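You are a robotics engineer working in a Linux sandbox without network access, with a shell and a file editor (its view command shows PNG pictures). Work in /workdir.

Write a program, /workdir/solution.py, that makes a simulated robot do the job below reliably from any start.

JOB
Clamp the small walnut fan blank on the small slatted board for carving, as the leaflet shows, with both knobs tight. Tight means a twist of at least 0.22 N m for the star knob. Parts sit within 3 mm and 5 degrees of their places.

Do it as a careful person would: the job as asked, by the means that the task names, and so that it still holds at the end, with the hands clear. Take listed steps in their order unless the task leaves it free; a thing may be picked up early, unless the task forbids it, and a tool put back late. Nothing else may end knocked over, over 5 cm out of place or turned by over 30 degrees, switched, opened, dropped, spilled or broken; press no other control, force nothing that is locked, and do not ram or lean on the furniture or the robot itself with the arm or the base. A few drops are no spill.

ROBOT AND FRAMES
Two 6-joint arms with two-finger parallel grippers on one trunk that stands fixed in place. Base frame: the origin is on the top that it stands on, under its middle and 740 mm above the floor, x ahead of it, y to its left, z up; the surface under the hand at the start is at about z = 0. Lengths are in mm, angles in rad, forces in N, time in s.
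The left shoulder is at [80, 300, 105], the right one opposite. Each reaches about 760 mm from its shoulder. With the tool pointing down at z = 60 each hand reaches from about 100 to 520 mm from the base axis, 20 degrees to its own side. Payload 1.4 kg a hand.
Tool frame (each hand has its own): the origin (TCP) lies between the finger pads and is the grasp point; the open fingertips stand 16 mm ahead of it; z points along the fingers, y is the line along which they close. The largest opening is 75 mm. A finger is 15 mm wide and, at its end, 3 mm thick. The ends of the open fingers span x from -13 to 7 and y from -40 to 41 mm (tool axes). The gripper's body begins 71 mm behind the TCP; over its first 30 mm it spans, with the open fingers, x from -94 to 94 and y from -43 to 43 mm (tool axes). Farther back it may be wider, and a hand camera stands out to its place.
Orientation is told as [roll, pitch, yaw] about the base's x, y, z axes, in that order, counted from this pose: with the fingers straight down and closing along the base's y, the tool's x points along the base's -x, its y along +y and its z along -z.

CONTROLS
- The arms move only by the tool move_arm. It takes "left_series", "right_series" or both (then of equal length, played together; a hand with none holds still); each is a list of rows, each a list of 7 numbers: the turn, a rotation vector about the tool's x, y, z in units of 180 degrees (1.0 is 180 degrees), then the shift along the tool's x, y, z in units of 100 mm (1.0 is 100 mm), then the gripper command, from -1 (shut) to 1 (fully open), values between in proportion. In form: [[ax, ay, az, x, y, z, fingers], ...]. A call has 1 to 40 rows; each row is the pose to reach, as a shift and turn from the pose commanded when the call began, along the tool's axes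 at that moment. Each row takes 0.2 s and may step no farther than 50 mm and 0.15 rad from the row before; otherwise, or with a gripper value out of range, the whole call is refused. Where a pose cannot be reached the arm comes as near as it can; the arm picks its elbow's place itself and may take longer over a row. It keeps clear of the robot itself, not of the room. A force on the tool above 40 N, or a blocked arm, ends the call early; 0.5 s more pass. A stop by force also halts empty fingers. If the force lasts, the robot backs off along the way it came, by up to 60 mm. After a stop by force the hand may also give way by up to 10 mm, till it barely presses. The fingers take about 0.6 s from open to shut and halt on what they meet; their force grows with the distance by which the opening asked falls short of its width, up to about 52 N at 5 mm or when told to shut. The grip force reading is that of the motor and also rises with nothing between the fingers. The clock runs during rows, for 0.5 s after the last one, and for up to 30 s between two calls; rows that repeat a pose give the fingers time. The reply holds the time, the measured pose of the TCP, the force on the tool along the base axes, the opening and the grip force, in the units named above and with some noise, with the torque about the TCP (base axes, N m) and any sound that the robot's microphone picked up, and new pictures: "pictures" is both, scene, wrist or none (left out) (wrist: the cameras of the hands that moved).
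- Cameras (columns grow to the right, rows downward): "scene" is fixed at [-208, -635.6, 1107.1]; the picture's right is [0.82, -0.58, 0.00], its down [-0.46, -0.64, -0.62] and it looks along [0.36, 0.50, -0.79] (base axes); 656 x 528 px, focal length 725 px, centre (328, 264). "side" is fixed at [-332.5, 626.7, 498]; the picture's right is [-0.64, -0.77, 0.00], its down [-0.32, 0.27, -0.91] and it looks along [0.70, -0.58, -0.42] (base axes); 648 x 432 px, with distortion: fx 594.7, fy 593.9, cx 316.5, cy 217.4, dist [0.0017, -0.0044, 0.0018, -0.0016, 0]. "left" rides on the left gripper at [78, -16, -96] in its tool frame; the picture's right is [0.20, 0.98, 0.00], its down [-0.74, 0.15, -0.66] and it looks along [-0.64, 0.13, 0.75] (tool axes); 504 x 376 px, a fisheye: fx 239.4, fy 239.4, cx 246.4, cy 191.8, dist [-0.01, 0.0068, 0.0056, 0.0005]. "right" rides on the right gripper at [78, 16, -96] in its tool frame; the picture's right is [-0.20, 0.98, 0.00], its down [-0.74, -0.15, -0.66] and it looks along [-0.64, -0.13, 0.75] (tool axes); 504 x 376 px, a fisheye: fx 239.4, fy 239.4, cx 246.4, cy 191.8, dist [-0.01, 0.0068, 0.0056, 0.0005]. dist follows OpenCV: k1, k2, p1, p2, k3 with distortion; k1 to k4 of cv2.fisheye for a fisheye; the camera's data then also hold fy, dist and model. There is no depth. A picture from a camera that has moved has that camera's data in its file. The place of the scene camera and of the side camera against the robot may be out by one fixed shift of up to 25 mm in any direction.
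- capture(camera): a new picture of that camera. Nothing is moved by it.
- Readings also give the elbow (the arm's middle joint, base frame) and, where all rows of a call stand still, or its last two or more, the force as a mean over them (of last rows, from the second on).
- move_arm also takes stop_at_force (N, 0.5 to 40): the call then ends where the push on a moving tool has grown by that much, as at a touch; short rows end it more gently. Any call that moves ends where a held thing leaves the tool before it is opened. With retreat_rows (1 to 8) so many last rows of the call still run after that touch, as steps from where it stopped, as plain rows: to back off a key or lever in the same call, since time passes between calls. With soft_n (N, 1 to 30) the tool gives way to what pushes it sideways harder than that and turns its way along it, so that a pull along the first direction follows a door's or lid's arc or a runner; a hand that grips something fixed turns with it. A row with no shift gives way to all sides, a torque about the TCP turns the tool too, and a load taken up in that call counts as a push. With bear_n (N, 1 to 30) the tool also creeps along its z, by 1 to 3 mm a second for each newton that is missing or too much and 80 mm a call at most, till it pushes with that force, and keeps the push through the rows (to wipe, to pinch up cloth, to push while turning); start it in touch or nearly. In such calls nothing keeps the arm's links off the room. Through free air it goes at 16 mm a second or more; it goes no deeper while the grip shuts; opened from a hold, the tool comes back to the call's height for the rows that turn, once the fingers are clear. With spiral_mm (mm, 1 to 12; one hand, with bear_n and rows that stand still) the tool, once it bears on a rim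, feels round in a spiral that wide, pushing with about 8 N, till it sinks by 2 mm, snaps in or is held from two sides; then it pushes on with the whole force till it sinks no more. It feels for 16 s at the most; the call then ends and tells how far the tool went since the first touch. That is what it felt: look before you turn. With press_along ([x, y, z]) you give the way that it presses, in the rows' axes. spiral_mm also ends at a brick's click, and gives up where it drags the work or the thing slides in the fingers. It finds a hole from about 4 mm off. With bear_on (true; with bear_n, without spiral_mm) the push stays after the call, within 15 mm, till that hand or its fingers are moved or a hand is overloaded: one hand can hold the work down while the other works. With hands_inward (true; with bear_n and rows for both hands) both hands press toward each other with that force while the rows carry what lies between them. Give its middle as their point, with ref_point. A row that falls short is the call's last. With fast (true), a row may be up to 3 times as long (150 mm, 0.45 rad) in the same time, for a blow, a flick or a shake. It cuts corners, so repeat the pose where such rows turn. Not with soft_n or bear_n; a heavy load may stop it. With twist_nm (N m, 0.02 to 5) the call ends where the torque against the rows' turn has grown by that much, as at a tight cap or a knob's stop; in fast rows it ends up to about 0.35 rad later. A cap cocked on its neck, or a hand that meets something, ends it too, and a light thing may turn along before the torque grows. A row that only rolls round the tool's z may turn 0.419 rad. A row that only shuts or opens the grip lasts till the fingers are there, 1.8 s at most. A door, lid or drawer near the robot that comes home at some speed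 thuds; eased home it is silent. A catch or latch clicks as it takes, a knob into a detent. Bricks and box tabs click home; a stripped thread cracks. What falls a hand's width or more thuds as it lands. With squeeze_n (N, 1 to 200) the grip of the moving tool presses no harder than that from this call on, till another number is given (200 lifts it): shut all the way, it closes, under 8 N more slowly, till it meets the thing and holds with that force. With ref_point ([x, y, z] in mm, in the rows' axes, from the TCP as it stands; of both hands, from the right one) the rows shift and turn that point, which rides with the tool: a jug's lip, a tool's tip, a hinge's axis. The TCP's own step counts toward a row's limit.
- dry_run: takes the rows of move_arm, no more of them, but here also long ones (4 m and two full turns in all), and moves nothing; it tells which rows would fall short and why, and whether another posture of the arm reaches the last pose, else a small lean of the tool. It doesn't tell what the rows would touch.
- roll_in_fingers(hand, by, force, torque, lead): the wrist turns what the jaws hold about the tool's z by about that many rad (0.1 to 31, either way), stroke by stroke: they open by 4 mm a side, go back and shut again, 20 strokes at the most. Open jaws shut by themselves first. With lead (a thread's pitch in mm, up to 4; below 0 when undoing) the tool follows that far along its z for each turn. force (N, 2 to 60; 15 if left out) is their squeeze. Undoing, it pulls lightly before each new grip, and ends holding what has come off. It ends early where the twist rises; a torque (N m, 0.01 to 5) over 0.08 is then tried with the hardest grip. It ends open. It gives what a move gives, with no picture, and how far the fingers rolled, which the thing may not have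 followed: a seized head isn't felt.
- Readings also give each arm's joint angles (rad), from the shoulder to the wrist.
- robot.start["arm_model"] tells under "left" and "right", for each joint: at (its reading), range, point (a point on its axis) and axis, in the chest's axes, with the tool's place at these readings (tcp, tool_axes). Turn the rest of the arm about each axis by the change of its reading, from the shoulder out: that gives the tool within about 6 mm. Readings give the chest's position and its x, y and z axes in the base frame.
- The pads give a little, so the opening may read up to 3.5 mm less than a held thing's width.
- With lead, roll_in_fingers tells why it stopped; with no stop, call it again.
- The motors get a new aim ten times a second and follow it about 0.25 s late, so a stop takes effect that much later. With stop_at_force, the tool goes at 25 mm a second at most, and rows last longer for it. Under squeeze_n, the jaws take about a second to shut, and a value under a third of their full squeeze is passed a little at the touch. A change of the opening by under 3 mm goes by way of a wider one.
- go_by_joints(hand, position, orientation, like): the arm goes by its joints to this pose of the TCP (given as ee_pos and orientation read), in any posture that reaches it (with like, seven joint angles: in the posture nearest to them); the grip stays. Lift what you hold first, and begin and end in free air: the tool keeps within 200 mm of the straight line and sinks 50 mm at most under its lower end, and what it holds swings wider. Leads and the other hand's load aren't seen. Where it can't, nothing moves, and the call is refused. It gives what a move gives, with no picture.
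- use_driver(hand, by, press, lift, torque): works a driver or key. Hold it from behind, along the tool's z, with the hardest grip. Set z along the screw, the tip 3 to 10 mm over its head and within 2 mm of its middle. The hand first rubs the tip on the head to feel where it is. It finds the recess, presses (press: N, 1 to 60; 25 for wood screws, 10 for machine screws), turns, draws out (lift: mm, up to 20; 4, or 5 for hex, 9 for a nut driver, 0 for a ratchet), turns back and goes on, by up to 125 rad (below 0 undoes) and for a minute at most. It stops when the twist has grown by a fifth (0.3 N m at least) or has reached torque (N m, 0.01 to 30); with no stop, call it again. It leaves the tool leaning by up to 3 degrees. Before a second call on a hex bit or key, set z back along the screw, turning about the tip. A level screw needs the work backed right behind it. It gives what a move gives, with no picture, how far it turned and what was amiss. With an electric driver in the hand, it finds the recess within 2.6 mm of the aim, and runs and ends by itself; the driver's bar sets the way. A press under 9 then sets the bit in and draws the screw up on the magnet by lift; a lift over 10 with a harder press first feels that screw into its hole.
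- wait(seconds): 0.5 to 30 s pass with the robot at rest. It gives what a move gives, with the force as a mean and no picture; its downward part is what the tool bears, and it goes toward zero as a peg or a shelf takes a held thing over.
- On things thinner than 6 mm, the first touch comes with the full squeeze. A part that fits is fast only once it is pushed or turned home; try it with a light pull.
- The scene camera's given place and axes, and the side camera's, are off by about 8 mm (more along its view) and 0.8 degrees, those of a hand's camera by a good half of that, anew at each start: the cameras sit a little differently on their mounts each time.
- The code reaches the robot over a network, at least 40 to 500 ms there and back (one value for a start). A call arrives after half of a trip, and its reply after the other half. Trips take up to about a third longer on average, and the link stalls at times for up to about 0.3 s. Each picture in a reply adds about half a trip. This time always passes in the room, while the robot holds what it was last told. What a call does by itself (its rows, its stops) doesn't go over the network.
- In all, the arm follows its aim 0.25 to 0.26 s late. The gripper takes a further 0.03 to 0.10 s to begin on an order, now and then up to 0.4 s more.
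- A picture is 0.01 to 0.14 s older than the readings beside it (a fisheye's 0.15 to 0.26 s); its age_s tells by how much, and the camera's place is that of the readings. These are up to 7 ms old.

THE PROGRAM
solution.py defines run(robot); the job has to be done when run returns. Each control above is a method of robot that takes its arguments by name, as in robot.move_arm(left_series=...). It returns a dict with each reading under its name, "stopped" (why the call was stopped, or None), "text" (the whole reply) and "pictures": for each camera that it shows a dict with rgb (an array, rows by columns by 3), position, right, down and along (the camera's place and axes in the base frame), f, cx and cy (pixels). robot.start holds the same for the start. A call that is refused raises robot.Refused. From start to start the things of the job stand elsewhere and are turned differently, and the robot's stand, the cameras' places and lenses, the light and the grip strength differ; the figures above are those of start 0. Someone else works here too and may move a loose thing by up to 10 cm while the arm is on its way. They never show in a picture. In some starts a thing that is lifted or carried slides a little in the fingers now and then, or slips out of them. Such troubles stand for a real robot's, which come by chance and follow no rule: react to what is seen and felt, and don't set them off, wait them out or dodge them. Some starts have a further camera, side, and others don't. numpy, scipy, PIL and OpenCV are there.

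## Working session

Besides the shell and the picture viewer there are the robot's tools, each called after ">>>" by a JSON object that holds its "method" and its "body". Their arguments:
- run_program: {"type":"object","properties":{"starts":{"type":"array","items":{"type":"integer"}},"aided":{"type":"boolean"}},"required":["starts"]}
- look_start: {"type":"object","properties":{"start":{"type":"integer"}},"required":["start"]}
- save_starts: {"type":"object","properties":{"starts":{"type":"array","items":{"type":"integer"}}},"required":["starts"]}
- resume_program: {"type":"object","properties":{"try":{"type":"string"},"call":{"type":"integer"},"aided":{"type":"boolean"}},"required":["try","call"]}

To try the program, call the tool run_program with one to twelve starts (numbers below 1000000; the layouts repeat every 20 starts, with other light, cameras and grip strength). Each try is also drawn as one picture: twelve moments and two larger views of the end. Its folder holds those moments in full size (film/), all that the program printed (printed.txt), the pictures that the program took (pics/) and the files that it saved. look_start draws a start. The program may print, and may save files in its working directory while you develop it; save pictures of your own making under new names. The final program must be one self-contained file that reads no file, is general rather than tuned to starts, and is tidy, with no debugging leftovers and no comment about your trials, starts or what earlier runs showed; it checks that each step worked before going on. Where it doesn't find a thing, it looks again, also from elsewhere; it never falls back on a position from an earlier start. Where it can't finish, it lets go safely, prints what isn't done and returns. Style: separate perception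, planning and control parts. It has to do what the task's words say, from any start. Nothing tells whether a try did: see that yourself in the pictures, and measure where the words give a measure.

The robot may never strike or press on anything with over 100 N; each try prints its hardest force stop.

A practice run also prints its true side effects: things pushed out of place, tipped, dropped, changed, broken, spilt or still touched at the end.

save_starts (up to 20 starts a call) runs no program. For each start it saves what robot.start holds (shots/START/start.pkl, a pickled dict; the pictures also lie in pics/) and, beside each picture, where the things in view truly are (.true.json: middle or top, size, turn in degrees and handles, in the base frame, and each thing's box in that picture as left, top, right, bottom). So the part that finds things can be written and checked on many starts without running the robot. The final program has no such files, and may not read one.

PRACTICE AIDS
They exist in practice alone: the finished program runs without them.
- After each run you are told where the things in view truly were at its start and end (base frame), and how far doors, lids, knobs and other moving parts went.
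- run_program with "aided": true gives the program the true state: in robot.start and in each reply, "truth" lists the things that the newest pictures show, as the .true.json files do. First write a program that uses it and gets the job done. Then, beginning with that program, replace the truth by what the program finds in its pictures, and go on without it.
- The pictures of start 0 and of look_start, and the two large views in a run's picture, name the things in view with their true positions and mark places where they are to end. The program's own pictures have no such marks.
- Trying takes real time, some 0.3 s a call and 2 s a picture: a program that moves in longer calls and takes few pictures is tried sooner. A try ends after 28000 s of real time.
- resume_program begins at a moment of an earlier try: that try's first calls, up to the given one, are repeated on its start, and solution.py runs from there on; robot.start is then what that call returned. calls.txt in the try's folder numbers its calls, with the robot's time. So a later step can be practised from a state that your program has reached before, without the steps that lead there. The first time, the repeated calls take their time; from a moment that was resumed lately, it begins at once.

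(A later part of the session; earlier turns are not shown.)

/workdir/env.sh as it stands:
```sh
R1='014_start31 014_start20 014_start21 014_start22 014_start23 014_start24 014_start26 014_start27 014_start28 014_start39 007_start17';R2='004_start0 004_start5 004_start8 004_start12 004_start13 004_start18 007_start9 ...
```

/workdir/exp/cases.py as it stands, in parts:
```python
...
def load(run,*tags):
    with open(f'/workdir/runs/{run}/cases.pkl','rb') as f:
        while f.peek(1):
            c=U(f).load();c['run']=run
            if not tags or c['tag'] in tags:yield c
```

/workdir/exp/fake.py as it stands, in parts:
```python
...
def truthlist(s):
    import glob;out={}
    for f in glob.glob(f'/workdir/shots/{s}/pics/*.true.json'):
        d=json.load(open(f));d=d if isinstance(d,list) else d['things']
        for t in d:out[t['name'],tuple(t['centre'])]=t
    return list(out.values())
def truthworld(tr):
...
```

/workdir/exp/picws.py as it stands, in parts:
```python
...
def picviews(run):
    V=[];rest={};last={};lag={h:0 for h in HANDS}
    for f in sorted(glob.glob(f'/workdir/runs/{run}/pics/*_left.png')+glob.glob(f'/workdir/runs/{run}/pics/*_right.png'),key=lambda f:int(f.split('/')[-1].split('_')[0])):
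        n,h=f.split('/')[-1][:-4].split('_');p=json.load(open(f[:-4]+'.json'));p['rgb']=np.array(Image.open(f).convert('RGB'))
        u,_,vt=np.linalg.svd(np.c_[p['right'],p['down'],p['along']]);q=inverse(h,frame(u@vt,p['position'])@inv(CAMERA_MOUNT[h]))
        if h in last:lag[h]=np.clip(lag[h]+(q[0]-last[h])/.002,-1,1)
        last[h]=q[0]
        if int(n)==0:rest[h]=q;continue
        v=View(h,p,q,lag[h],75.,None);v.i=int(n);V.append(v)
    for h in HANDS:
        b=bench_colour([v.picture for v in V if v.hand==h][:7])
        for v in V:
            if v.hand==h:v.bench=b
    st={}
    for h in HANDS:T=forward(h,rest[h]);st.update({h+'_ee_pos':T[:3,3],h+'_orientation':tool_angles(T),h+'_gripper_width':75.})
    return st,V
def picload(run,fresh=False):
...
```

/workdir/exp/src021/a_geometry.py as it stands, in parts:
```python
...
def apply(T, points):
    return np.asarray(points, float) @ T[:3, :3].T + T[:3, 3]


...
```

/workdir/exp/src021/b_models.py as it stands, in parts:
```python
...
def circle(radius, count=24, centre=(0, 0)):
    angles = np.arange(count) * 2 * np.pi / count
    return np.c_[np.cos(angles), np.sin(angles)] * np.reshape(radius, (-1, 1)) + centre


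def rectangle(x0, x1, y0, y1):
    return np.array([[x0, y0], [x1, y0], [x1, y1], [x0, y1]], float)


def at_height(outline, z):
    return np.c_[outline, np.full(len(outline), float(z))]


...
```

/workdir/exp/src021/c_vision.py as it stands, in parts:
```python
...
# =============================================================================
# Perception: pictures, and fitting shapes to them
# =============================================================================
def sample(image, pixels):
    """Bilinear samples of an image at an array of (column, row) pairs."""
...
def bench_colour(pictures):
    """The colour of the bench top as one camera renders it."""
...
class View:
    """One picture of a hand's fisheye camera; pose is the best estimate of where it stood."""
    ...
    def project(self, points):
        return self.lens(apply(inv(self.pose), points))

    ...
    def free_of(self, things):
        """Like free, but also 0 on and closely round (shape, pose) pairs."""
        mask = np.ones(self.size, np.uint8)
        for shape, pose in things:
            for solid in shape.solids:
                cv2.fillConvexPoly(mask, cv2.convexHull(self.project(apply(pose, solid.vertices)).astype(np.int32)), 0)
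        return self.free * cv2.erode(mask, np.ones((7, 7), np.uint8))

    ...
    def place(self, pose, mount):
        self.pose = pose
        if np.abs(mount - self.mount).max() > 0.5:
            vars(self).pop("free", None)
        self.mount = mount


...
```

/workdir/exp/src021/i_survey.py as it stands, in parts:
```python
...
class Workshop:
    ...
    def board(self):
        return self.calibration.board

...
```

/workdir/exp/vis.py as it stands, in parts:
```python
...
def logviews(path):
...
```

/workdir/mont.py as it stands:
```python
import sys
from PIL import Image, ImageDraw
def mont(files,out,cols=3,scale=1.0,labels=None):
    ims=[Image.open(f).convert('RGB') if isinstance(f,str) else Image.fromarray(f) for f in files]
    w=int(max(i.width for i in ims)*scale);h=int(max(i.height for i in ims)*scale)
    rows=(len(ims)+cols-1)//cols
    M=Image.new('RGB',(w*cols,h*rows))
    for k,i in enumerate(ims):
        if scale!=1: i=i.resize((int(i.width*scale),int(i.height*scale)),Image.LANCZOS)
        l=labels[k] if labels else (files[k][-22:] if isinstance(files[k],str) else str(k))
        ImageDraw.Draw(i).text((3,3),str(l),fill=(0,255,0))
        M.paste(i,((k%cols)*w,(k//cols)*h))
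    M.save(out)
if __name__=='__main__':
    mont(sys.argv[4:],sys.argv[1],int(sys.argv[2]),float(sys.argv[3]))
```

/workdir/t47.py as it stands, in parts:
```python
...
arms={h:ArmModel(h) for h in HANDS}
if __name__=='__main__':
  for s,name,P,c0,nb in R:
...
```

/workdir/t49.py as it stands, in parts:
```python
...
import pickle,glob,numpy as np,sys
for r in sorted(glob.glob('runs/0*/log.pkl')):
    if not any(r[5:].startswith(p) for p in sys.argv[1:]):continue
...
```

```bash
cd /workdir && sed -n 60,332p src/b_models.py
```

```text
    return np.c_[np.cos(angles), np.sin(angles)] * np.reshape(radius, (-1, 1)) + centre


def rectangle(x0, x1, y0, y1):
    return np.array([[x0, y0], [x1, y0], [x1, y1], [x0, y1]], float)


def at_height(outline, z):
    return np.c_[outline, np.full(len(outline), float(z))]


def prism(outline, z0, z1):
    return np.array([at_height(outline, z0), at_height(outline, z1)])


def box(x0, x1, y0, y1, z0, z1):
    return prism(rectangle(x0, x1, y0, y1), z0, z1)


def turned(profile, count=24):
    return np.array([at_height(circle(radius, count), z) for radius, z in profile])


class Shape:
    """A rigid thing: convex solids, and sample points on the edges that a camera may see.

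    A row of edges holds the point, the tangent, the normals of the two faces that meet
    there, the outward (or darker) direction, the kind of edge and the material.
    """

    def __init__(self):
        self.solids = []
        self.edges = np.zeros((0, 17))

    def _add_edge(self, a, b, normals, outward, kind, material, spacing):
        count = max(1, round(np.linalg.norm(b - a) / spacing))
        points = a + (b - a) * ((np.arange(count)[:, None] + 0.5) / count)
        rest = np.r_[unit(b - a), *normals, unit(outward), kind, MATERIAL_NAMES.index(material)]
        self.edges = np.vstack([self.edges, np.c_[points, np.tile(rest, (count, 1))]])

    def add_body(self, rings, material, spacing, pieces=None):
        """A body through anticlockwise rings, lowest first; pieces if it is not convex."""
        ahead = np.roll(rings, -1, axis=1)
        walls = unit(np.cross(ahead[1:] - rings[:-1], rings[1:] - ahead[:-1]))
        cap = np.broadcast_to(unit(np.cross(rings[0], ahead[0]).sum(0)), rings[:1].shape)
        faces = np.concatenate([-cap, walls, cap])
        for k, i in np.ndindex(rings.shape[:2]):
            meetings = [(ahead[k, i], faces[k, i], faces[k + 1, i])]
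            if k + 1 < len(rings):
                meetings.append((rings[k + 1, i], walls[k, i - 1], walls[k, i]))
            for end, one, other in meetings:
                kind = CREASE if one @ other < 0.5 else SMOOTH
                self._add_edge(rings[k, i], end, (one, other), one + other, kind, material, spacing)
        return self.add_solids(*(pieces or [rings]))

    def add_solids(self, *pieces):
        self.solids += [Solid(piece) for piece in pieces]
        return self

    def add_border(self, path, normal, spacing, kind=PAINTED):
        """A line on a face that is darker on its right-hand side."""
        for a, b in zip(path[:-1], path[1:]):
            self._add_edge(a, b, (normal, normal), np.cross(b - a, normal), kind, "wood", spacing)
        return self

    def add_disc(self, centre, radius, up=1, dark=True):
        """The rim of a dark or light disc on a face that looks up or down."""
        ring = at_height(circle(radius * 1.01, 20, centre[:2]), centre[2])
        return self.add_border(np.vstack([ring, ring[:1]])[::-up if dark else up], EZ * up, 10)

    @cached_property
    def vertices(self):
        return np.vstack([solid.vertices for solid in self.solids])

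    @cached_property
    def centre(self):
        return (self.vertices.min(0) + self.vertices.max(0)) / 2

    @cached_property
    def radius(self):
        return np.linalg.norm(self.vertices - self.centre, axis=1).max()

    def distance(self, points):
        return np.min([solid.distance(points) for solid in self.solids], axis=0)

    def hides(self, eye, points, margin):
        return np.any([solid.hides(eye, points, margin) for solid in self.solids], axis=0)

    def edges_seen_from(self, eye):
        """The edge rows in sight, and which of them lie on an outline."""
        sight = unit(eye - self.edges[:, :3])
        one, other = (sight * self.edges[:, 6:9]).sum(1), (sight * self.edges[:, 9:12]).sum(1)
        outline = one * other < 0
        inner = (np.minimum(one, other) > 0.2) & (self.edges[:, 15] != SMOOTH)
        index = np.flatnonzero(outline | inner)
        index = index[~self.hides(eye, self.edges[index, :3] + 0.3 * self.edges[index, 12:15]
                                  + 0.3 * sight[index], -0.05)]
        return self.edges[index], outline[index]


# The board's frame: x along the fence, y from the fence toward the bushes, z from the bench.
BOARD_TOP, FENCE_TOP, STUD_TOP = 27.0, 39.1, 68.5
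FENCE_FACE = -55.2
FAN_CENTRE = np.array([0.0, -54.5])
BUSHES = [FAN_CENTRE + 112.9 * np.array([np.sin(a), np.cos(a)]) for a in np.radians([0, -38, 38])]
STUDS = [np.array([-113.2, -23.1]), np.array([113.2, -23.1])]


def board_shape():
    shape = Shape().add_body(box(-160, 160, -88.4, 88.4, 0, BOARD_TOP), "board", 10)
    shape.edges = shape.edges[shape.edges[:, 2] > BOARD_TOP - 1]
    shape.edges[:, 15] = SMOOTH
    shape.add_body(box(-105.1, 105.1, FENCE_FACE - 21.8, FENCE_FACE, BOARD_TOP, FENCE_TOP), "wood", 5)
    for bush in BUSHES:
        shape.add_disc([*bush, BOARD_TOP + 0.7], 12.6, dark=False).add_disc([*bush, BOARD_TOP + 0.7], 7.0)
    for middle in np.arange(-77, 78, 14):
        groove = at_height(rectangle(-148, 148, middle - 3.3, middle + 3.3), BOARD_TOP - 0.2)
        shape.add_border(groove[[1, 0]], EZ, 25, GROOVE).add_border(groove[[3, 2]], EZ, 25, GROOVE)
    return shape.add_solids(*[prism(circle(4.5, 8, stud), BOARD_TOP, STUD_TOP) for stud in STUDS])


DOG_PEG, DOG_LENGTH = 18.0, 38.0


def dog_shape():
    """Its frame lies at the peg's end, with z toward the head."""
    shape = Shape().add_body(turned([(5.4, 0), (6.75, 2), (6.75, DOG_PEG + 1)]), "wood", 2.5)
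    return shape.add_body(turned([(12, DOG_PEG + 0.2), (12, DOG_LENGTH - 2.2), (10.8, DOG_LENGTH)]), "wood", 2.5)


CLAMP_HEIGHT, CLAMP_BAR = 33.7, 11.4


def clamp_shape():
    """Its frame lies under the hole at the level of the heel's sole, with x toward the toe."""
    back, front, toe, half, under = -35.7, -20.3, 45.7, 10.75, CLAMP_HEIGHT - CLAMP_BAR
    side = [(back, 0), (front, 0), (front, under), (toe, under), (toe, CLAMP_HEIGHT), (back, CLAMP_HEIGHT)]
    rings = np.array([[(x, y, z) for x, z in side] for y in (half, -half)], float)
    pieces = [box(back, toe, -half, half, under, CLAMP_HEIGHT), box(back, front, -half, half, 0, under + 1)]
    shape = Shape().add_body(rings, "purple", 4, pieces)
    return shape.add_disc([0, 0, CLAMP_HEIGHT], 4.3).add_disc([0, 0, under], 4.3, up=-1)


KNOB_HUB, KNOB_HEIGHT = 12.8, 26.2


def knob_shape():
    """Its frame lies in the mouth of the thread, with z toward the star and x through a lobe."""
    star, bevel = 16.45 + 1.83 * np.cos(np.arange(48) * np.pi / 4), 1.15
    rings = turned([(star - bevel, KNOB_HUB), (star, KNOB_HUB + bevel),
                    (star, KNOB_HEIGHT - bevel), (star - bevel, KNOB_HEIGHT)], 48)
    spokes = [rings[:, (np.arange(48) - k + 2) % 24 <= 4] for k in (0, 8, 16)]
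    shape = Shape().add_body(rings, "amber", 3, spokes + [rings[:, 4::8]])
    return shape.add_body(turned([(9.1, 0), (9.1, KNOB_HUB + 1)]), "amber", 2.5).add_disc([0, 0, 0], 4, up=-1)


FAN_INNER, FAN_OUTER, FAN_HEIGHT = 44.0, 100.0, 21.7


def fan_shape():
    """Its frame lies on the underside at the centre of the arcs, with y toward their middle."""
    inner, outer, top, angles = FAN_INNER, FAN_OUTER, FAN_HEIGHT, np.linspace(0, np.pi, 49)
    arc = np.c_[np.cos(angles), np.sin(angles)]
    pieces = [prism(np.vstack([arc[k:k + 9:2] * outer, arc[[k, k + 8]] * (inner + 1.6)]), 0, top)
              for k in range(0, 48, 8)]
    return Shape().add_body(prism(np.vstack([arc * outer, arc[::-2] * inner]), 0, top), "walnut", 5, pieces)


TRAY_TOP = 9.0


def tray_shape(half_x, half_y, *blocks):
    felt = at_height(rectangle(3 - half_x, half_x - 3, 3 - half_y, half_y - 3), TRAY_TOP)
    shape = Shape().add_border(felt[[0, 3, 2, 1, 0]], EZ, 10)
    for block in blocks:
        shape.add_body(block, "wood", 6)
    return shape.add_solids(box(-half_x, half_x, -half_y, half_y, 0, TRAY_TOP - 1))


def leaflet_shape():
    """Its frame lies in the middle of its front foot, with y toward its back."""
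    side = [(0, 0), (193, 0), (135, 265)]
    return Shape().add_body(np.array([[(x, y, z) for y, z in side] for x in (-210, 210)], float), "paper", 10)


FULL_OPENING = 75.0


def finger_pieces(side, opening):
    """A finger in the tool's frame: the tapering blade and the broad root."""
    sections = [(-4, 3, 16.5), (-20, 7, 0), (-40, 16, -20), (-60, 23, -33), (-93, 27, -42), (-93, 28, -60)]
    rings = np.array([at_height(rectangle(back, 7, 0, thick), z) for back, thick, z in sections])
    rings[..., 1] = side * (rings[..., 1] + opening / 2)
    return [rings[:2], rings[1:4], rings[3:]]


def finger_outline():
    """The edges of the open fingers that the hand's camera sees against the room."""
    front = np.c_[np.full(7, 6.5), [3.0, 4.0, 5.5, 6.7, 9.3, 13.65, 17.75], [14, 8, 0, -8, -16, -26, -36]]
    tip = np.array([[5, 0.7, 17.35], [5, 1.5, 17.35]])
    back = np.c_[[-27, -20.8, -13.5, -6], np.zeros(4), [-14, -4, 6, 14]]
    shape = Shape().add_solids(palm_pieces()[1])
    for side, (path, spacing) in itertools.product((1, -1), ((front, 1.5), (tip, 0.25), (back, 1.5))):
        shape.add_border(((path + EY * FULL_OPENING / 2) * [1, side, 1])[::side], unit([1, 0, -1]), spacing)
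    return shape


def palm_pieces():
    return [box(-95, 9, -44, 44, -82, -56), prism(circle(30, 8, (-44, 0)), -195, -80)]


CAMERA_MOUNT = {"left": frame(rot([-0.59962, -0.48808, 1.30386]), (78.3, -16.1, -96.0)),
                "right": frame(rot([-0.51495, -0.63255, 1.69009]), (78.3, 16.1, -96.0))}
BOARD = board_shape()
LEAFLET = leaflet_shape()
TRAYS = (tray_shape(110, 100, box(-85, 85, -88, -54, TRAY_TOP, 28)),
         tray_shape(95, 70, box(-6, 20, 22, 48, TRAY_TOP, 31), box(-6, 20, -48, -22, TRAY_TOP, 31)))


@dataclass(eq=False)
class Kind:
    """One kind of loose part.

    folds counts the turns about its z that look alike, downs are the directions in its frame
    on which it can rest, and places are its poses on the board when the job is done. Coming
    down, it first meets the board's fittings at entry above its place. In each pair of
    settlings, the part set down the first way tips a little and rests the second way.
    leanings are further downs in which other things may prop it up.
    """
    name: str
    shape: Shape
    material: str
    folds: int
    downs: tuple
    places: list
    entry: float
    settlings: tuple = ()
    leanings: tuple = ()

    def middle(self, pose):
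        return apply(pose, self.shape.centre)

    @cached_property
    def spins(self):
        return np.array([flat_pose(0, 0, k * 2 * np.pi / self.folds) for k in range(self.folds)])

    @cached_property
    def tallest(self):
        return max(np.ptp(self.shape.vertices @ unit(down)) for down in self.downs)

    def resting(self, down):
        """The pose in which it lies that way down on the level z = 0, with its middle over the origin."""
        R = Rotation.align_vectors([-EZ], [down])[0].as_matrix()
        return frame(R, -np.r_[(R @ self.shape.centre)[:2], (self.shape.vertices @ R[2]).min()])

    def headings(self, down, count):
        """The resting pose at count headings, less those that look alike."""
        distinct = count if any(down[:2]) else max(count // self.folds, 1)
        return [flat_pose(0, 0, k * 2 * np.pi / count) @ self.resting(down) for k in range(distinct)]


FREE_THREAD, THREAD_PITCH = STUD_TOP - BOARD_TOP - CLAMP_HEIGHT, 1.25
DOG = Kind("bench dog", dog_shape(), "wood", 24, ((0, 0, -1), (0, 0, 1), (1, 0, 0)),
           [flat_pose(*bush, 0, BOARD_TOP - DOG_PEG) for bush in BUSHES], DOG_PEG,
           (((1, 0, 0.42), (1, 0, 0)),), ((1, 0, -1), (1, 0, 0.42)))
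FAN = Kind("fan blank", fan_shape(), "walnut", 1, ((0, 0, -1),), [flat_pose(*FAN_CENTRE, 0, BOARD_TOP)],
           DOG_LENGTH - DOG_PEG)
CLAMP = Kind("clamp", clamp_shape(), "purple", 1, ((0.32, 0, -0.95), (0, 1, 0), (0, -1, 0), (0, 0, 1), (-1, 0, 0)),
             [flat_pose(*stud, yaw, BOARD_TOP) for stud, yaw in zip(STUDS, (0, np.pi))], FREE_THREAD + CLAMP_BAR,
             leanings=((0, 0, -1), (0.5, 0, -0.87)))
KNOB = Kind("star knob", knob_shape(), "amber", 6, ((0, 0, -1), (0, 0, 1), (0, 0.88, -0.47), (0, 1, 0)),
            [flat_pose(*stud, 0, BOARD_TOP + CLAMP_HEIGHT) for stud in STUDS], FREE_THREAD,
            (((0, 0.3, -1), (0, 0, -1)), ((0, 1, 0.18), (0, 1, 0))))
```

```bash
cd /workdir && . ./env.sh; cat > exp/sv.py <<'E'
"sv(run) -> (start, survey views) from a compact cache; views carry calibrated poses where known"
from picws import *
ALL=[os.path.basename(d) for d in sorted(glob.glob('/workdir/runs/*')) if os.path.basename(d)[:3] in ('004','007','012','014','016','017','018','019') or int(os.path.basename(d)[:3])>20]
def sv(run):
    f=f'/workdir/v/sv_{run}.pkl'
    if not os.path.exists(f):
        path='/workdir/runs/'+run
        if os.path.exists(path+'/log.pkl'):
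            w,V,S,_=load(run);st={k:v for k,v in logviews(path)[0].items() if k!='pictures'}
        else:
            w,V,S=picload(run);st=picviews(run)[0]
        pickle.dump((st,[(v.hand,v.picture,v.joints,v.swing_lag,v.opening,v.pose,v.mount) for v in S[:24]]),open(f,'wb'))
    st,raw=pickle.load(open(f,'rb'));S=[]
    for *a,pose,mount in raw:v=View(*a,None);v.place(pose,mount);S.append(v)
    for h in HANDS:
        b=bench_colour([v.picture for v in S[:14] if v.hand==h])
        for v in S:
            if v.hand==h:v.bench=b
    return st,S
def mine():return ALL[int(sys.argv[1])::2] if sys.argv[1] in '01' else sys.argv[1:]
if __name__=='__main__':
    for r in mine():
        try:sv(r)
        except Exception as e:print(r,repr(e))
E
echo 'two(){ python3 $1 0 > v/a.txt 2>&1 & python3 $1 1 > v/b.txt 2>&1; wait; sort v/a.txt v/b.txt; }' >> env.sh; . ./env.sh; time two exp/sv.py; ls v/sv_* | wc -l
```

```text
62
real	2m20.356s
user	4m27.437s
sys	0m5.980s
```

```bash
cd /workdir && . ./env.sh; cat > t50.py <<'E'
import sys;sys.path[:0]=['exp']
from sv import *
MATERIALS['board']=((-0.28, -0.04), (0.13, 0.38), (-2.5, -0.15));MATERIAL_BOUNDS[1]=MATERIALS['board']
r='021_start111';os.remove(f'v/sv_{r}.pkl');w=load(r,True)[0];print(w.board[:2,3],len(w.calibration.sightings));sv(r)
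E
python3 t50.py
cat > t51.py <<'E'
"colour stats of materials at true places, per run: global and local reference"
import sys;sys.path[:0]=['exp']
from sv import *
def tint(v,sig):
    c=v.colour
    w=((abs(c[...,0]+c[...,1])<.09)&(abs(c[...,0]-c[...,1])<.22)&(c[...,2]>-.9))*v.free*(1-c[...,3])
    x=cv2.resize(np.dstack([c[...,:3]*w[...,None],w]).astype(np.float32),None,fx=1/8,fy=1/8,interpolation=cv2.INTER_AREA)
    x=cv2.resize(cv2.GaussianBlur(x,(0,0),sig/8),v.size[::-1])
    return x[...,:3]/(x[...,3:]+.01)
def grid(x0,x1,y0,y1,z,s=6):return at_height(np.array(list(itertools.product(np.arange(x0,x1,s),np.arange(y0,y1,s)))),z)
out={}
for r in mine():
    st,S=sv(r);B,fix,parts=truthworld(truthlist(int(r.split('start')[1])%20));things=[(k.shape,p) for k,p in parts]
    P={'board':apply(B,grid(-150,150,-40,15,27,5)),'fence':apply(B,grid(-95,95,-71,-60,39,3))}
    for sh,T in fix:
        if sh is TRAYS[0]:P['felt0']=apply(T,grid(-98,98,-35,88,9))
        if sh is TRAYS[1]:P['felt1']=apply(T,np.vstack([grid(-82,-25,-58,58,9),grid(40,82,-58,58,9)]))
    for n,(k,T) in enumerate(parts):
        if k is FAN:P['walnut']=apply(T,at_height(np.vstack([circle(R,60)[2:28] for R in (60,72,84)]),21))
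        elif k is DOG:P['dog%d'%n]=apply(T,grid(-4,5,-4,5,28,2))
        elif k is KNOB:P['knob%d'%n]=apply(T,at_height(circle(9,20),19))
        else:P['clamp%d'%n]=apply(T,np.vstack([grid(10,36,-3,4,28,3),grid(-30,-10,-3,4,28,3)]))
    D={n:[] for n in P}
    for v in S:
        im=np.dstack([v.colour,tint(v,20),tint(v,45)])
        for n,p in P.items():
            free=v.free_of(things) if n[:4] in('felt','boar','fenc') else v.free
            px=v.project(p);ok=(sample(free,px)>.9)&(np.linalg.norm(p-v.eye,axis=1)<380)
            if ok.sum()>10:D[n].append(np.median(np.hstack([sample(np.ascontiguousarray(im[...,a:b]),px[ok]) for a,b in((0,4),(4,7),(7,10))]),axis=0))
    out[r]=D
pickle.dump(out,open(f'v/col{sys.argv[1]}.pkl','wb'))
E
time two t51.py
```

```text
[349.54 130.05] 13
real	0m59.234s
user	1m41.688s
sys	0m1.395s
```

```bash
cd /workdir && . ./env.sh; cat > t52.py <<'E'
import sys;sys.path[:0]=['exp']
from vis import *
D={**pickle.load(open('v/col0.pkl','rb')),**pickle.load(open('v/col1.pkl','rb'))}
col=dict(boar=(0,160,0),fenc=(255,140,0),felt=(0,0,255),waln=(160,0,0),dog=(200,200,0),knob=(0,0,0),clam=(160,0,200))
ims=[]
def px(a,b):return int((a+.5)*800),int((.7-b)*800)
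for mode in range(3):
    im=np.full((800,640,3),255,np.uint8)
    for n,b in MATERIALS.items():cv2.rectangle(im,px(b[0][0],b[1][0]),px(b[0][1],b[1][1]),(150,150,150));cv2.putText(im,n,px(b[0][0],b[1][1]),0,.4,(0,0,0))
    for r,d in D.items():
        for n,x in d.items():
            if not x:continue
            x=np.array(x);c=x[:,:2]-[0,x[:,4:6],x[:,7:9]][mode]
            for cc in c:cv2.circle(im,px(*cc),0,col[n[:4].rstrip('0123456789')],-1)
            cv2.circle(im,px(*np.median(c,0)),6 if r.endswith('111') else 3,col[n[:4].rstrip('0123456789')],1)
    ims.append(im)
mont(ims,'v/m.png',3)
E
python3 t52.py
```

```text
(no output)
```

View /workdir/v/m.png

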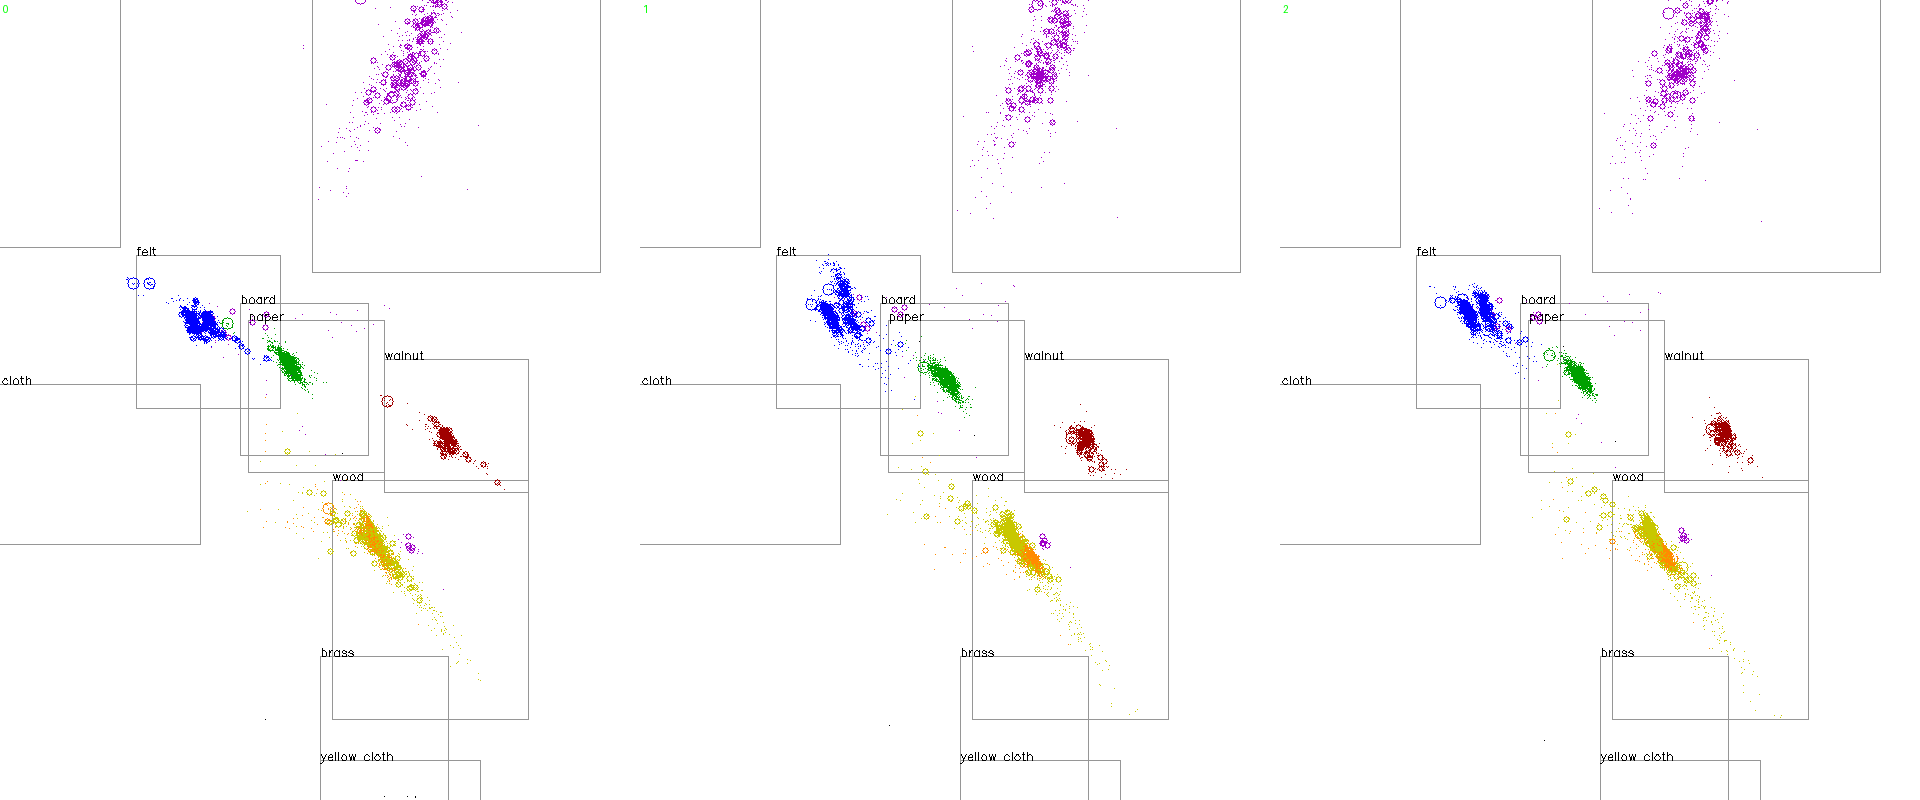

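```bash
cd /workdir && cat src/f_routes.py src/h_control.py
```

```text
from e_finding import *

# =============================================================================
# Planning: free room, routes through it and places to look from
# =============================================================================

# Joint angles of the left arm while the other one works; the right arm mirrors them.
PARK = np.array([0.4, -0.3, 1.5, 1.4, 0, 0])
# Balls that cover the shut left hand: the centre in the tool's frame, the radius, and the way it goes as the hand opens.
HAND_BALLS = np.array([(x, y * side, z, radius, way * side) for side in (1, -1) for x, y, z, radius, way in
                       ((-4, 0, -1, 10, 1), (-4, 5, -33, 13, 1), (-6, 16, -64, 13, 1), (-14, 19, -75, 24, 0), (-81, 19, -58, 43, 0))]
                      + [(85, -19, -104, 17, 0), (-35, 0, -175, 27, 0)])


def mirrored(joints, hand):
    return joints * np.array([SIDE[hand], 1, 1, 1, SIDE[hand], SIDE[hand]])


@cache
def gripper_points(hand, opening):
    camera = Solid(box(-14, 14, -16, 16, -25, 5))
    blades, roots = ([finger_pieces(side, opening)[k] for side in (1, -1) for k in ks] for ks in ((0,), (1, 2)))
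    return np.vstack([Solid(piece).skin(5) for piece in blades] + [Solid(piece).skin(12) for piece in roots]
                     + [Solid(piece).skin(22) for piece in palm_pieces()] + [apply(CAMERA_MOUNT[hand], camera.skin(12))])


def joint_room(q):
    """How far joint angles are from their limits and from a stretched elbow; negative if unreachable."""
    room = np.minimum(q - JOINT_LOW - [0, 0, 0.4, 0, 0, 0], JOINT_HIGH - q).min(-1)
    return np.nan_to_num(room, nan=-1.0)


def body_room(hand, q, opening):
    """For each of several postures, the gap between the hand and the rest of the robot."""
    frames = link_frames(hand, q)
    shoulder, elbow, wrist = (link[:, None, :3, 3] for link in frames[1:4])
    balls = (HAND_BALLS[:, :3] + np.reshape(opening, (-1, 1, 1)) / 2 * HAND_BALLS[:, 4:] * EY) * [1, SIDE[hand], 1]
    balls = np.concatenate([balls @ frames[-1][:, :3, :3].transpose(0, 2, 1) + frames[-1][:, None, :3, 3], wrist], axis=1)
    other = OTHER_HAND[hand]
    parked = [link[:3, 3] for link in link_frames(other, mirrored(PARK, other))]
    mast_foot = np.array([5, 0, 50])
    rods = [(mast_foot * EX, mast_foot, 50), (mast_foot, np.array([-150, 0, 600]), 30), (shoulder, elbow, 39),
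            (ARM_BASE[hand] - 155 * EZ, shoulder, 49), (ARM_BASE[other] - 155 * EZ, parked[1], 49),
            (parked[1], parked[2], 60), (parked[5], parked[6], 100),
            *[(base - [0, 70, 60], base + [0, 70, -60], 46) for base in ARM_BASE.values()]]
    gaps = []
    for start, end, radius in rods:
        rod = end - start
        along = np.sum((balls - start) * rod, axis=-1, keepdims=True) / np.sum(rod ** 2, axis=-1, keepdims=True)
        gaps.append(np.linalg.norm(balls - start - along.clip(0, 1) * rod, axis=-1) - radius)
    return np.min(gaps - np.r_[HAND_BALLS[:, 3], 63], axis=(0, 2))


def eased(count):
    """Fractions of a move, one a row, that start and end gently."""
    speeds = np.minimum(np.minimum(np.arange(1, count + 1), np.arange(count, 0, -1)), 3)
    return np.cumsum(speeds) / speeds.sum()


def arched_route(start, goal, lift, unfold):
    """Joint angles from start to goal, raised by lift in between, and how far each is from the nearer end."""
    ends = np.array([start, goal])
    raised = ends - [0, 1, 0, 0, 0, 0] * np.minimum(lift, ends[:, 1:2] + 0.9).clip(0)
    raised[:, 2] -= (lift - (ends - raised)[:, 1]) * 0.7
    if unfold:
        raised[:, 1:3] += np.outer(np.minimum(raised[:, 2] - PARK[2], lift + 0.1).clip(0), [0.6, -1])
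    corners = np.array([start, *raised, goal])
    lengths = np.r_[0, np.cumsum(np.linalg.norm(np.diff(corners, axis=0), axis=1) + 1e-6)]
    marks = np.linspace(0, lengths[-1], int(lengths[-1] / 0.04) + 2)
    return np.array([np.interp(marks, lengths, angles) for angles in corners.T]).T, np.minimum(marks, marks[::-1])


def plan_route(arm, terrain, opening, load, start, goal):
    """The lowest route that keeps hand and load well clear of things; failing that, one that just does; else None."""
    if np.isnan([start, goal]).any():
        return None
    points = np.vstack([gripper_points(arm.hand, round(opening)), load])
    best, least_shortfall = None, 12.0
    for lift, unfold in itertools.product(np.arange(0, 1.3, 0.1), (False, True)):
        route, travelled = arched_route(start, goal, lift, unfold)
        close, wide = terrain.headroom(arm.tool(route), points, (4, 24))
        body = body_room(arm.hand, route, opening)
        shortfall = np.r_[np.minimum(min(close[0], close[-1]) - 2 + 100 * travelled, 22) - close,
                          (15 - wide[travelled > 0.3]) / 3, 2 * (min(body[0] - 1, body[-1] - 1, 24) - body)].max()
        if shortfall <= 0:
            return route
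        if shortfall < least_shortfall:
            best, least_shortfall = route, shortfall
    return best


def plan_detour(plan, start, goal, trail):
    """A route that goes back along a trail of earlier postures only as far as it must; else None."""
    way = np.array([start])
    for stop in reversed(trail):
        if (back := plan(way[-1], stop)) is not None:
            way = np.vstack([way, back[1:]])
            if (rest := plan(stop, goal)) is not None:
                return np.vstack([way, rest[1:]])
    return None


def hand_attitudes(tilts, turns=24, leans=8):
    """Tool rotations at every heading, upright and leaning each way."""
    axes = at_height(circle(1, leans), 0)
    tips = [np.eye(3)] + [rot(axis * tilt) for axis in axes for tilt in tilts]
    return np.array([rot(EZ * yaw) @ tip @ TOOL_DOWN for yaw in np.arange(turns) * 2 * np.pi / turns for tip in tips])


def plan_viewpoints(arm, terrain, target, distances, count, known=()):
    """Joint angles from which the hand's camera sees a target, as unlike the known ones as may be."""
    turns = hand_attitudes((0.25, 0.5, 0.75))
    sight = unit(arm.mount[:3, 2] + 0.8 * EZ)
    tools = np.array([frame(R, target - R @ (arm.mount[:3, 3] + distance * sight)) for R in turns for distance in distances])
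    joints = arm.rough_joints(tools)
    good = (joint_room(joints) > 0.06) & (abs(joints[:, 0]) < 1.6) & (tools[:, 2, :3] @ sight < -0.65)
    tools, joints = tools[good], joints[good]
    good = ((terrain.headroom(tools, gripper_points(arm.hand, FULL_OPENING), (24,))[0] > 20)
            & (body_room(arm.hand, joints, FULL_OPENING) > 28))
    tools, joints = tools[good], joints[good]
    remoteness = np.linalg.norm(tools[:, :3] @ arm.mount[:, 3] - target, axis=1) / min(distances)
    chosen = []
    while len(joints) and len(chosen) < count:
        novelty = np.min([np.linalg.norm((joints - q) * [2, 2, 2, 1, 1, 0.5], axis=1) for q in [*known, *chosen]]
                         or [-tools[:, 2, :3] @ sight], axis=0)
        chosen.append(joints[np.argmax(novelty / remoteness ** 2)])
    return chosen
from g_grasps import *

# =============================================================================
# Control: moving one arm
# =============================================================================

JOINT_STICKING = np.array([0.007, 0.022, 0.026, 0.03, 0.01, 0.012])
MOST_TURN_A_CALL = 2.9


class Mishap(Exception):
    """A step did not go as planned; it may be tried again after a new look."""


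def read_joints(reply, hand):
    return inverse(hand, tool_pose(reply[f"{hand}_ee_pos"], reply[f"{hand}_orientation"]))


def between(start, end, fractions):
    turn, shift = rotvec(end @ inv(start)), (end - start)[:3, 3]
    return [frame(rot(turn * k) @ start[:3, :3], start[:3, 3] + shift * k) for k in fractions]


def within_row_limits(start, end):
    step = pose_step(inv(start) @ end)
    count = int(max(np.linalg.norm(step[:3]) / 48, np.linalg.norm(step[3:]) / 0.145)) + 1
    return between(start, end, np.arange(1, count + 1) / count)


class Arm:
    """Drives one arm. aim is the pose last commanded, in the terms of the readings."""

    def __init__(self, robot, model):
        self.robot, self.model, self.hand = robot, model, model.hand
        self.reply, self.joints, self.swing_lag = robot.start, read_joints(robot.start, model.hand), 0.0
        self.aim, self.aim_known = forward(self.hand, self.joints), False
        self.asked_opening = self.opening
        self.lead, self.trim = np.zeros(6), np.eye(4)

    @property
    def tool(self):
        return self.trim @ self.model.tool(self.joints, self.swing_lag)

    @property
    def opening(self):
        return self.reply[f"{self.hand}_gripper_width"]

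    @property
    def twist(self):
        """The torque that resists a clockwise turn about the upright."""
        return self.reply[f"{self.hand}_moment"][2]

    def call(self, control, **arguments):
        """Calls one of the robot's controls, notes the readings and returns why it was stopped, if it was."""
        try:
            self.reply = control(**arguments)
        except self.robot.Refused as refusal:
            self.forget_aim()
            raise Mishap(str(refusal)) from refusal
        joints = read_joints(self.reply, self.hand)
        self.joints, self.swing_lag = joints, np.clip(self.swing_lag + (joints[0] - self.joints[0]) / 0.002, -1, 1)
        if self.reply["stopped"]:
            self.forget_aim()
        elif any(key.startswith(f"{self.hand} hand out of reach") for key in self.reply):
            self.forget_aim()
            raise Mishap(f"the {self.hand} arm fell short")
        return self.reply["stopped"]

    def forget_aim(self):
        self.aim, self.aim_known = forward(self.hand, self.joints), False

    def rest(self):
        self.call(self.robot.wait, seconds=0.5)

    def joints_for(self, tool):
        return self.model.joints(inv(self.trim) @ tool, self.swing_lag)

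    def aim_for(self, tool):
        joints = self.joints_for(tool)
        if joint_room(joints) < -0.03:
            raise Mishap(f"the {self.hand} arm does not reach")
        return forward(self.hand, np.clip(joints + self.lead, JOINT_LOW, JOINT_HIGH))

    def resettle(self, aim):
        """A short move in free air to an absolute aim, after which the aim is known again."""
        if self.call(self.robot.go_by_joints, hand=self.hand, position=aim[:3, 3].tolist(),
                     orientation=tool_angles(aim).tolist()):
            raise Mishap(self.reply["stopped"])
        self.aim, self.aim_known = aim, True

    def play(self, aims, opening=None, may_stop=False, **options):
        """Runs rows through the aims, and tells whether the call was stopped."""
        if opening is not None:
            self.asked_opening = opening
        grip = float(np.clip(2 * self.asked_opening / FULL_OPENING - 1, -1, 1))
        path = [pose for start, end in zip([self.aim, *aims], aims) for pose in within_row_limits(start, end)]
        while path:
            steps = [pose_step(inv(self.aim) @ pose) for pose in path[:40]]
            steps = itertools.takewhile(lambda step: np.linalg.norm(step[3:]) < MOST_TURN_A_CALL, steps)
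            rows = [[*(step[3:] / np.pi).tolist(), *(step[:3] / 100).tolist(), grip] for step in steps]
            self.aim, path = path[len(rows) - 1], path[len(rows):]
            if self.call(self.robot.move_arm, **{f"{self.hand}_series": rows}, **options):
                if may_stop:
                    return True
                raise Mishap(self.reply["stopped"])
        if np.linalg.norm((forward(self.hand, self.joints) - self.aim)[:3, 3]) > 45:
            self.forget_aim()
            raise Mishap(f"the {self.hand} hand is not where it was sent")
        return False

    def glide(self, aim, pace=20.0, **options):
        """A straight move to an aim, at no more than pace mm a row."""
        step = pose_step(inv(self.aim) @ aim)
        rows = max(np.linalg.norm(step[:3]) / pace, np.linalg.norm(step[3:]) / 0.1)
        return self.play(between(self.aim, aim, eased(int(rows + min(rows, 2)) + 1)), **options)

    def move_to(self, tool, pace=20.0, **options):
        return self.glide(self.aim_for(tool), pace, **options)

    def steer(self, tool, pace=12.0):
        """Moves to a pose, learns by how much the joints fall short, and returns the miss."""
        self.move_to(tool, pace)
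        self.lead = np.clip(self.lead + 0.6 * (self.joints_for(tool) - self.joints), -JOINT_STICKING, JOINT_STICKING)
        return (self.tool - tool)[:3, 3]

    def rise(self, height):
        """Goes straight up from where the hand is, as far as the arm allows."""
        here = forward(self.hand, self.joints)
        for lift in np.arange(height, 1, -4):
            if joint_room(inverse(self.hand, shifted(here, EZ * lift))) > -0.03:
                return self.glide(shifted(here, EZ * lift), 10)

    def rise_clear(self, terrain):
        """Goes up until the hand is above all that is near it."""
        headroom = terrain.headroom(self.tool[None], gripper_points(self.hand, round(self.opening)), (12,))[0, 0]
        self.rise(min(12 - headroom, 70))

    def ease(self):
        """Stops pushing down."""
        self.glide(shifted(self.aim, EZ * max((forward(self.hand, self.joints) - self.aim)[2, 3] - 1.5, 0)))

    def follow(self, route, opening=None):
        """Moves along joint angles."""
        self.lead, self.trim = np.zeros(6), np.eye(4)
        if not self.aim_known:
            self.resettle(forward(self.hand, route[0]))
        poses = [forward(self.hand, q) for q in route]
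        steps = np.array([pose_step(inv(a) @ b) for a, b in zip(poses, poses[1:])])
        effort = np.max([np.linalg.norm(steps[:, :3], axis=1) / 40, np.linalg.norm(steps[:, 3:], axis=1) / 0.13,
                         np.abs(np.diff(route, axis=0)).max(1) / 0.15], axis=0)
        marks = np.r_[0, np.cumsum(effort + 1e-9)]
        joints = np.array([np.interp(eased(int(marks[-1]) + 3) * marks[-1], marks, angles) for angles in np.transpose(route)])
        self.play([forward(self.hand, q) for q in joints.T], opening)

    def set_opening(self, opening, squeeze=200):
        self.play([self.aim], opening, may_stop=True, squeeze_n=squeeze)

    def photograph(self, bench):
        self.rest()
        picture = self.robot.capture(camera=self.hand)["pictures"][self.hand]
        return View(self.hand, picture, self.joints, self.swing_lag, self.opening, bench)
```

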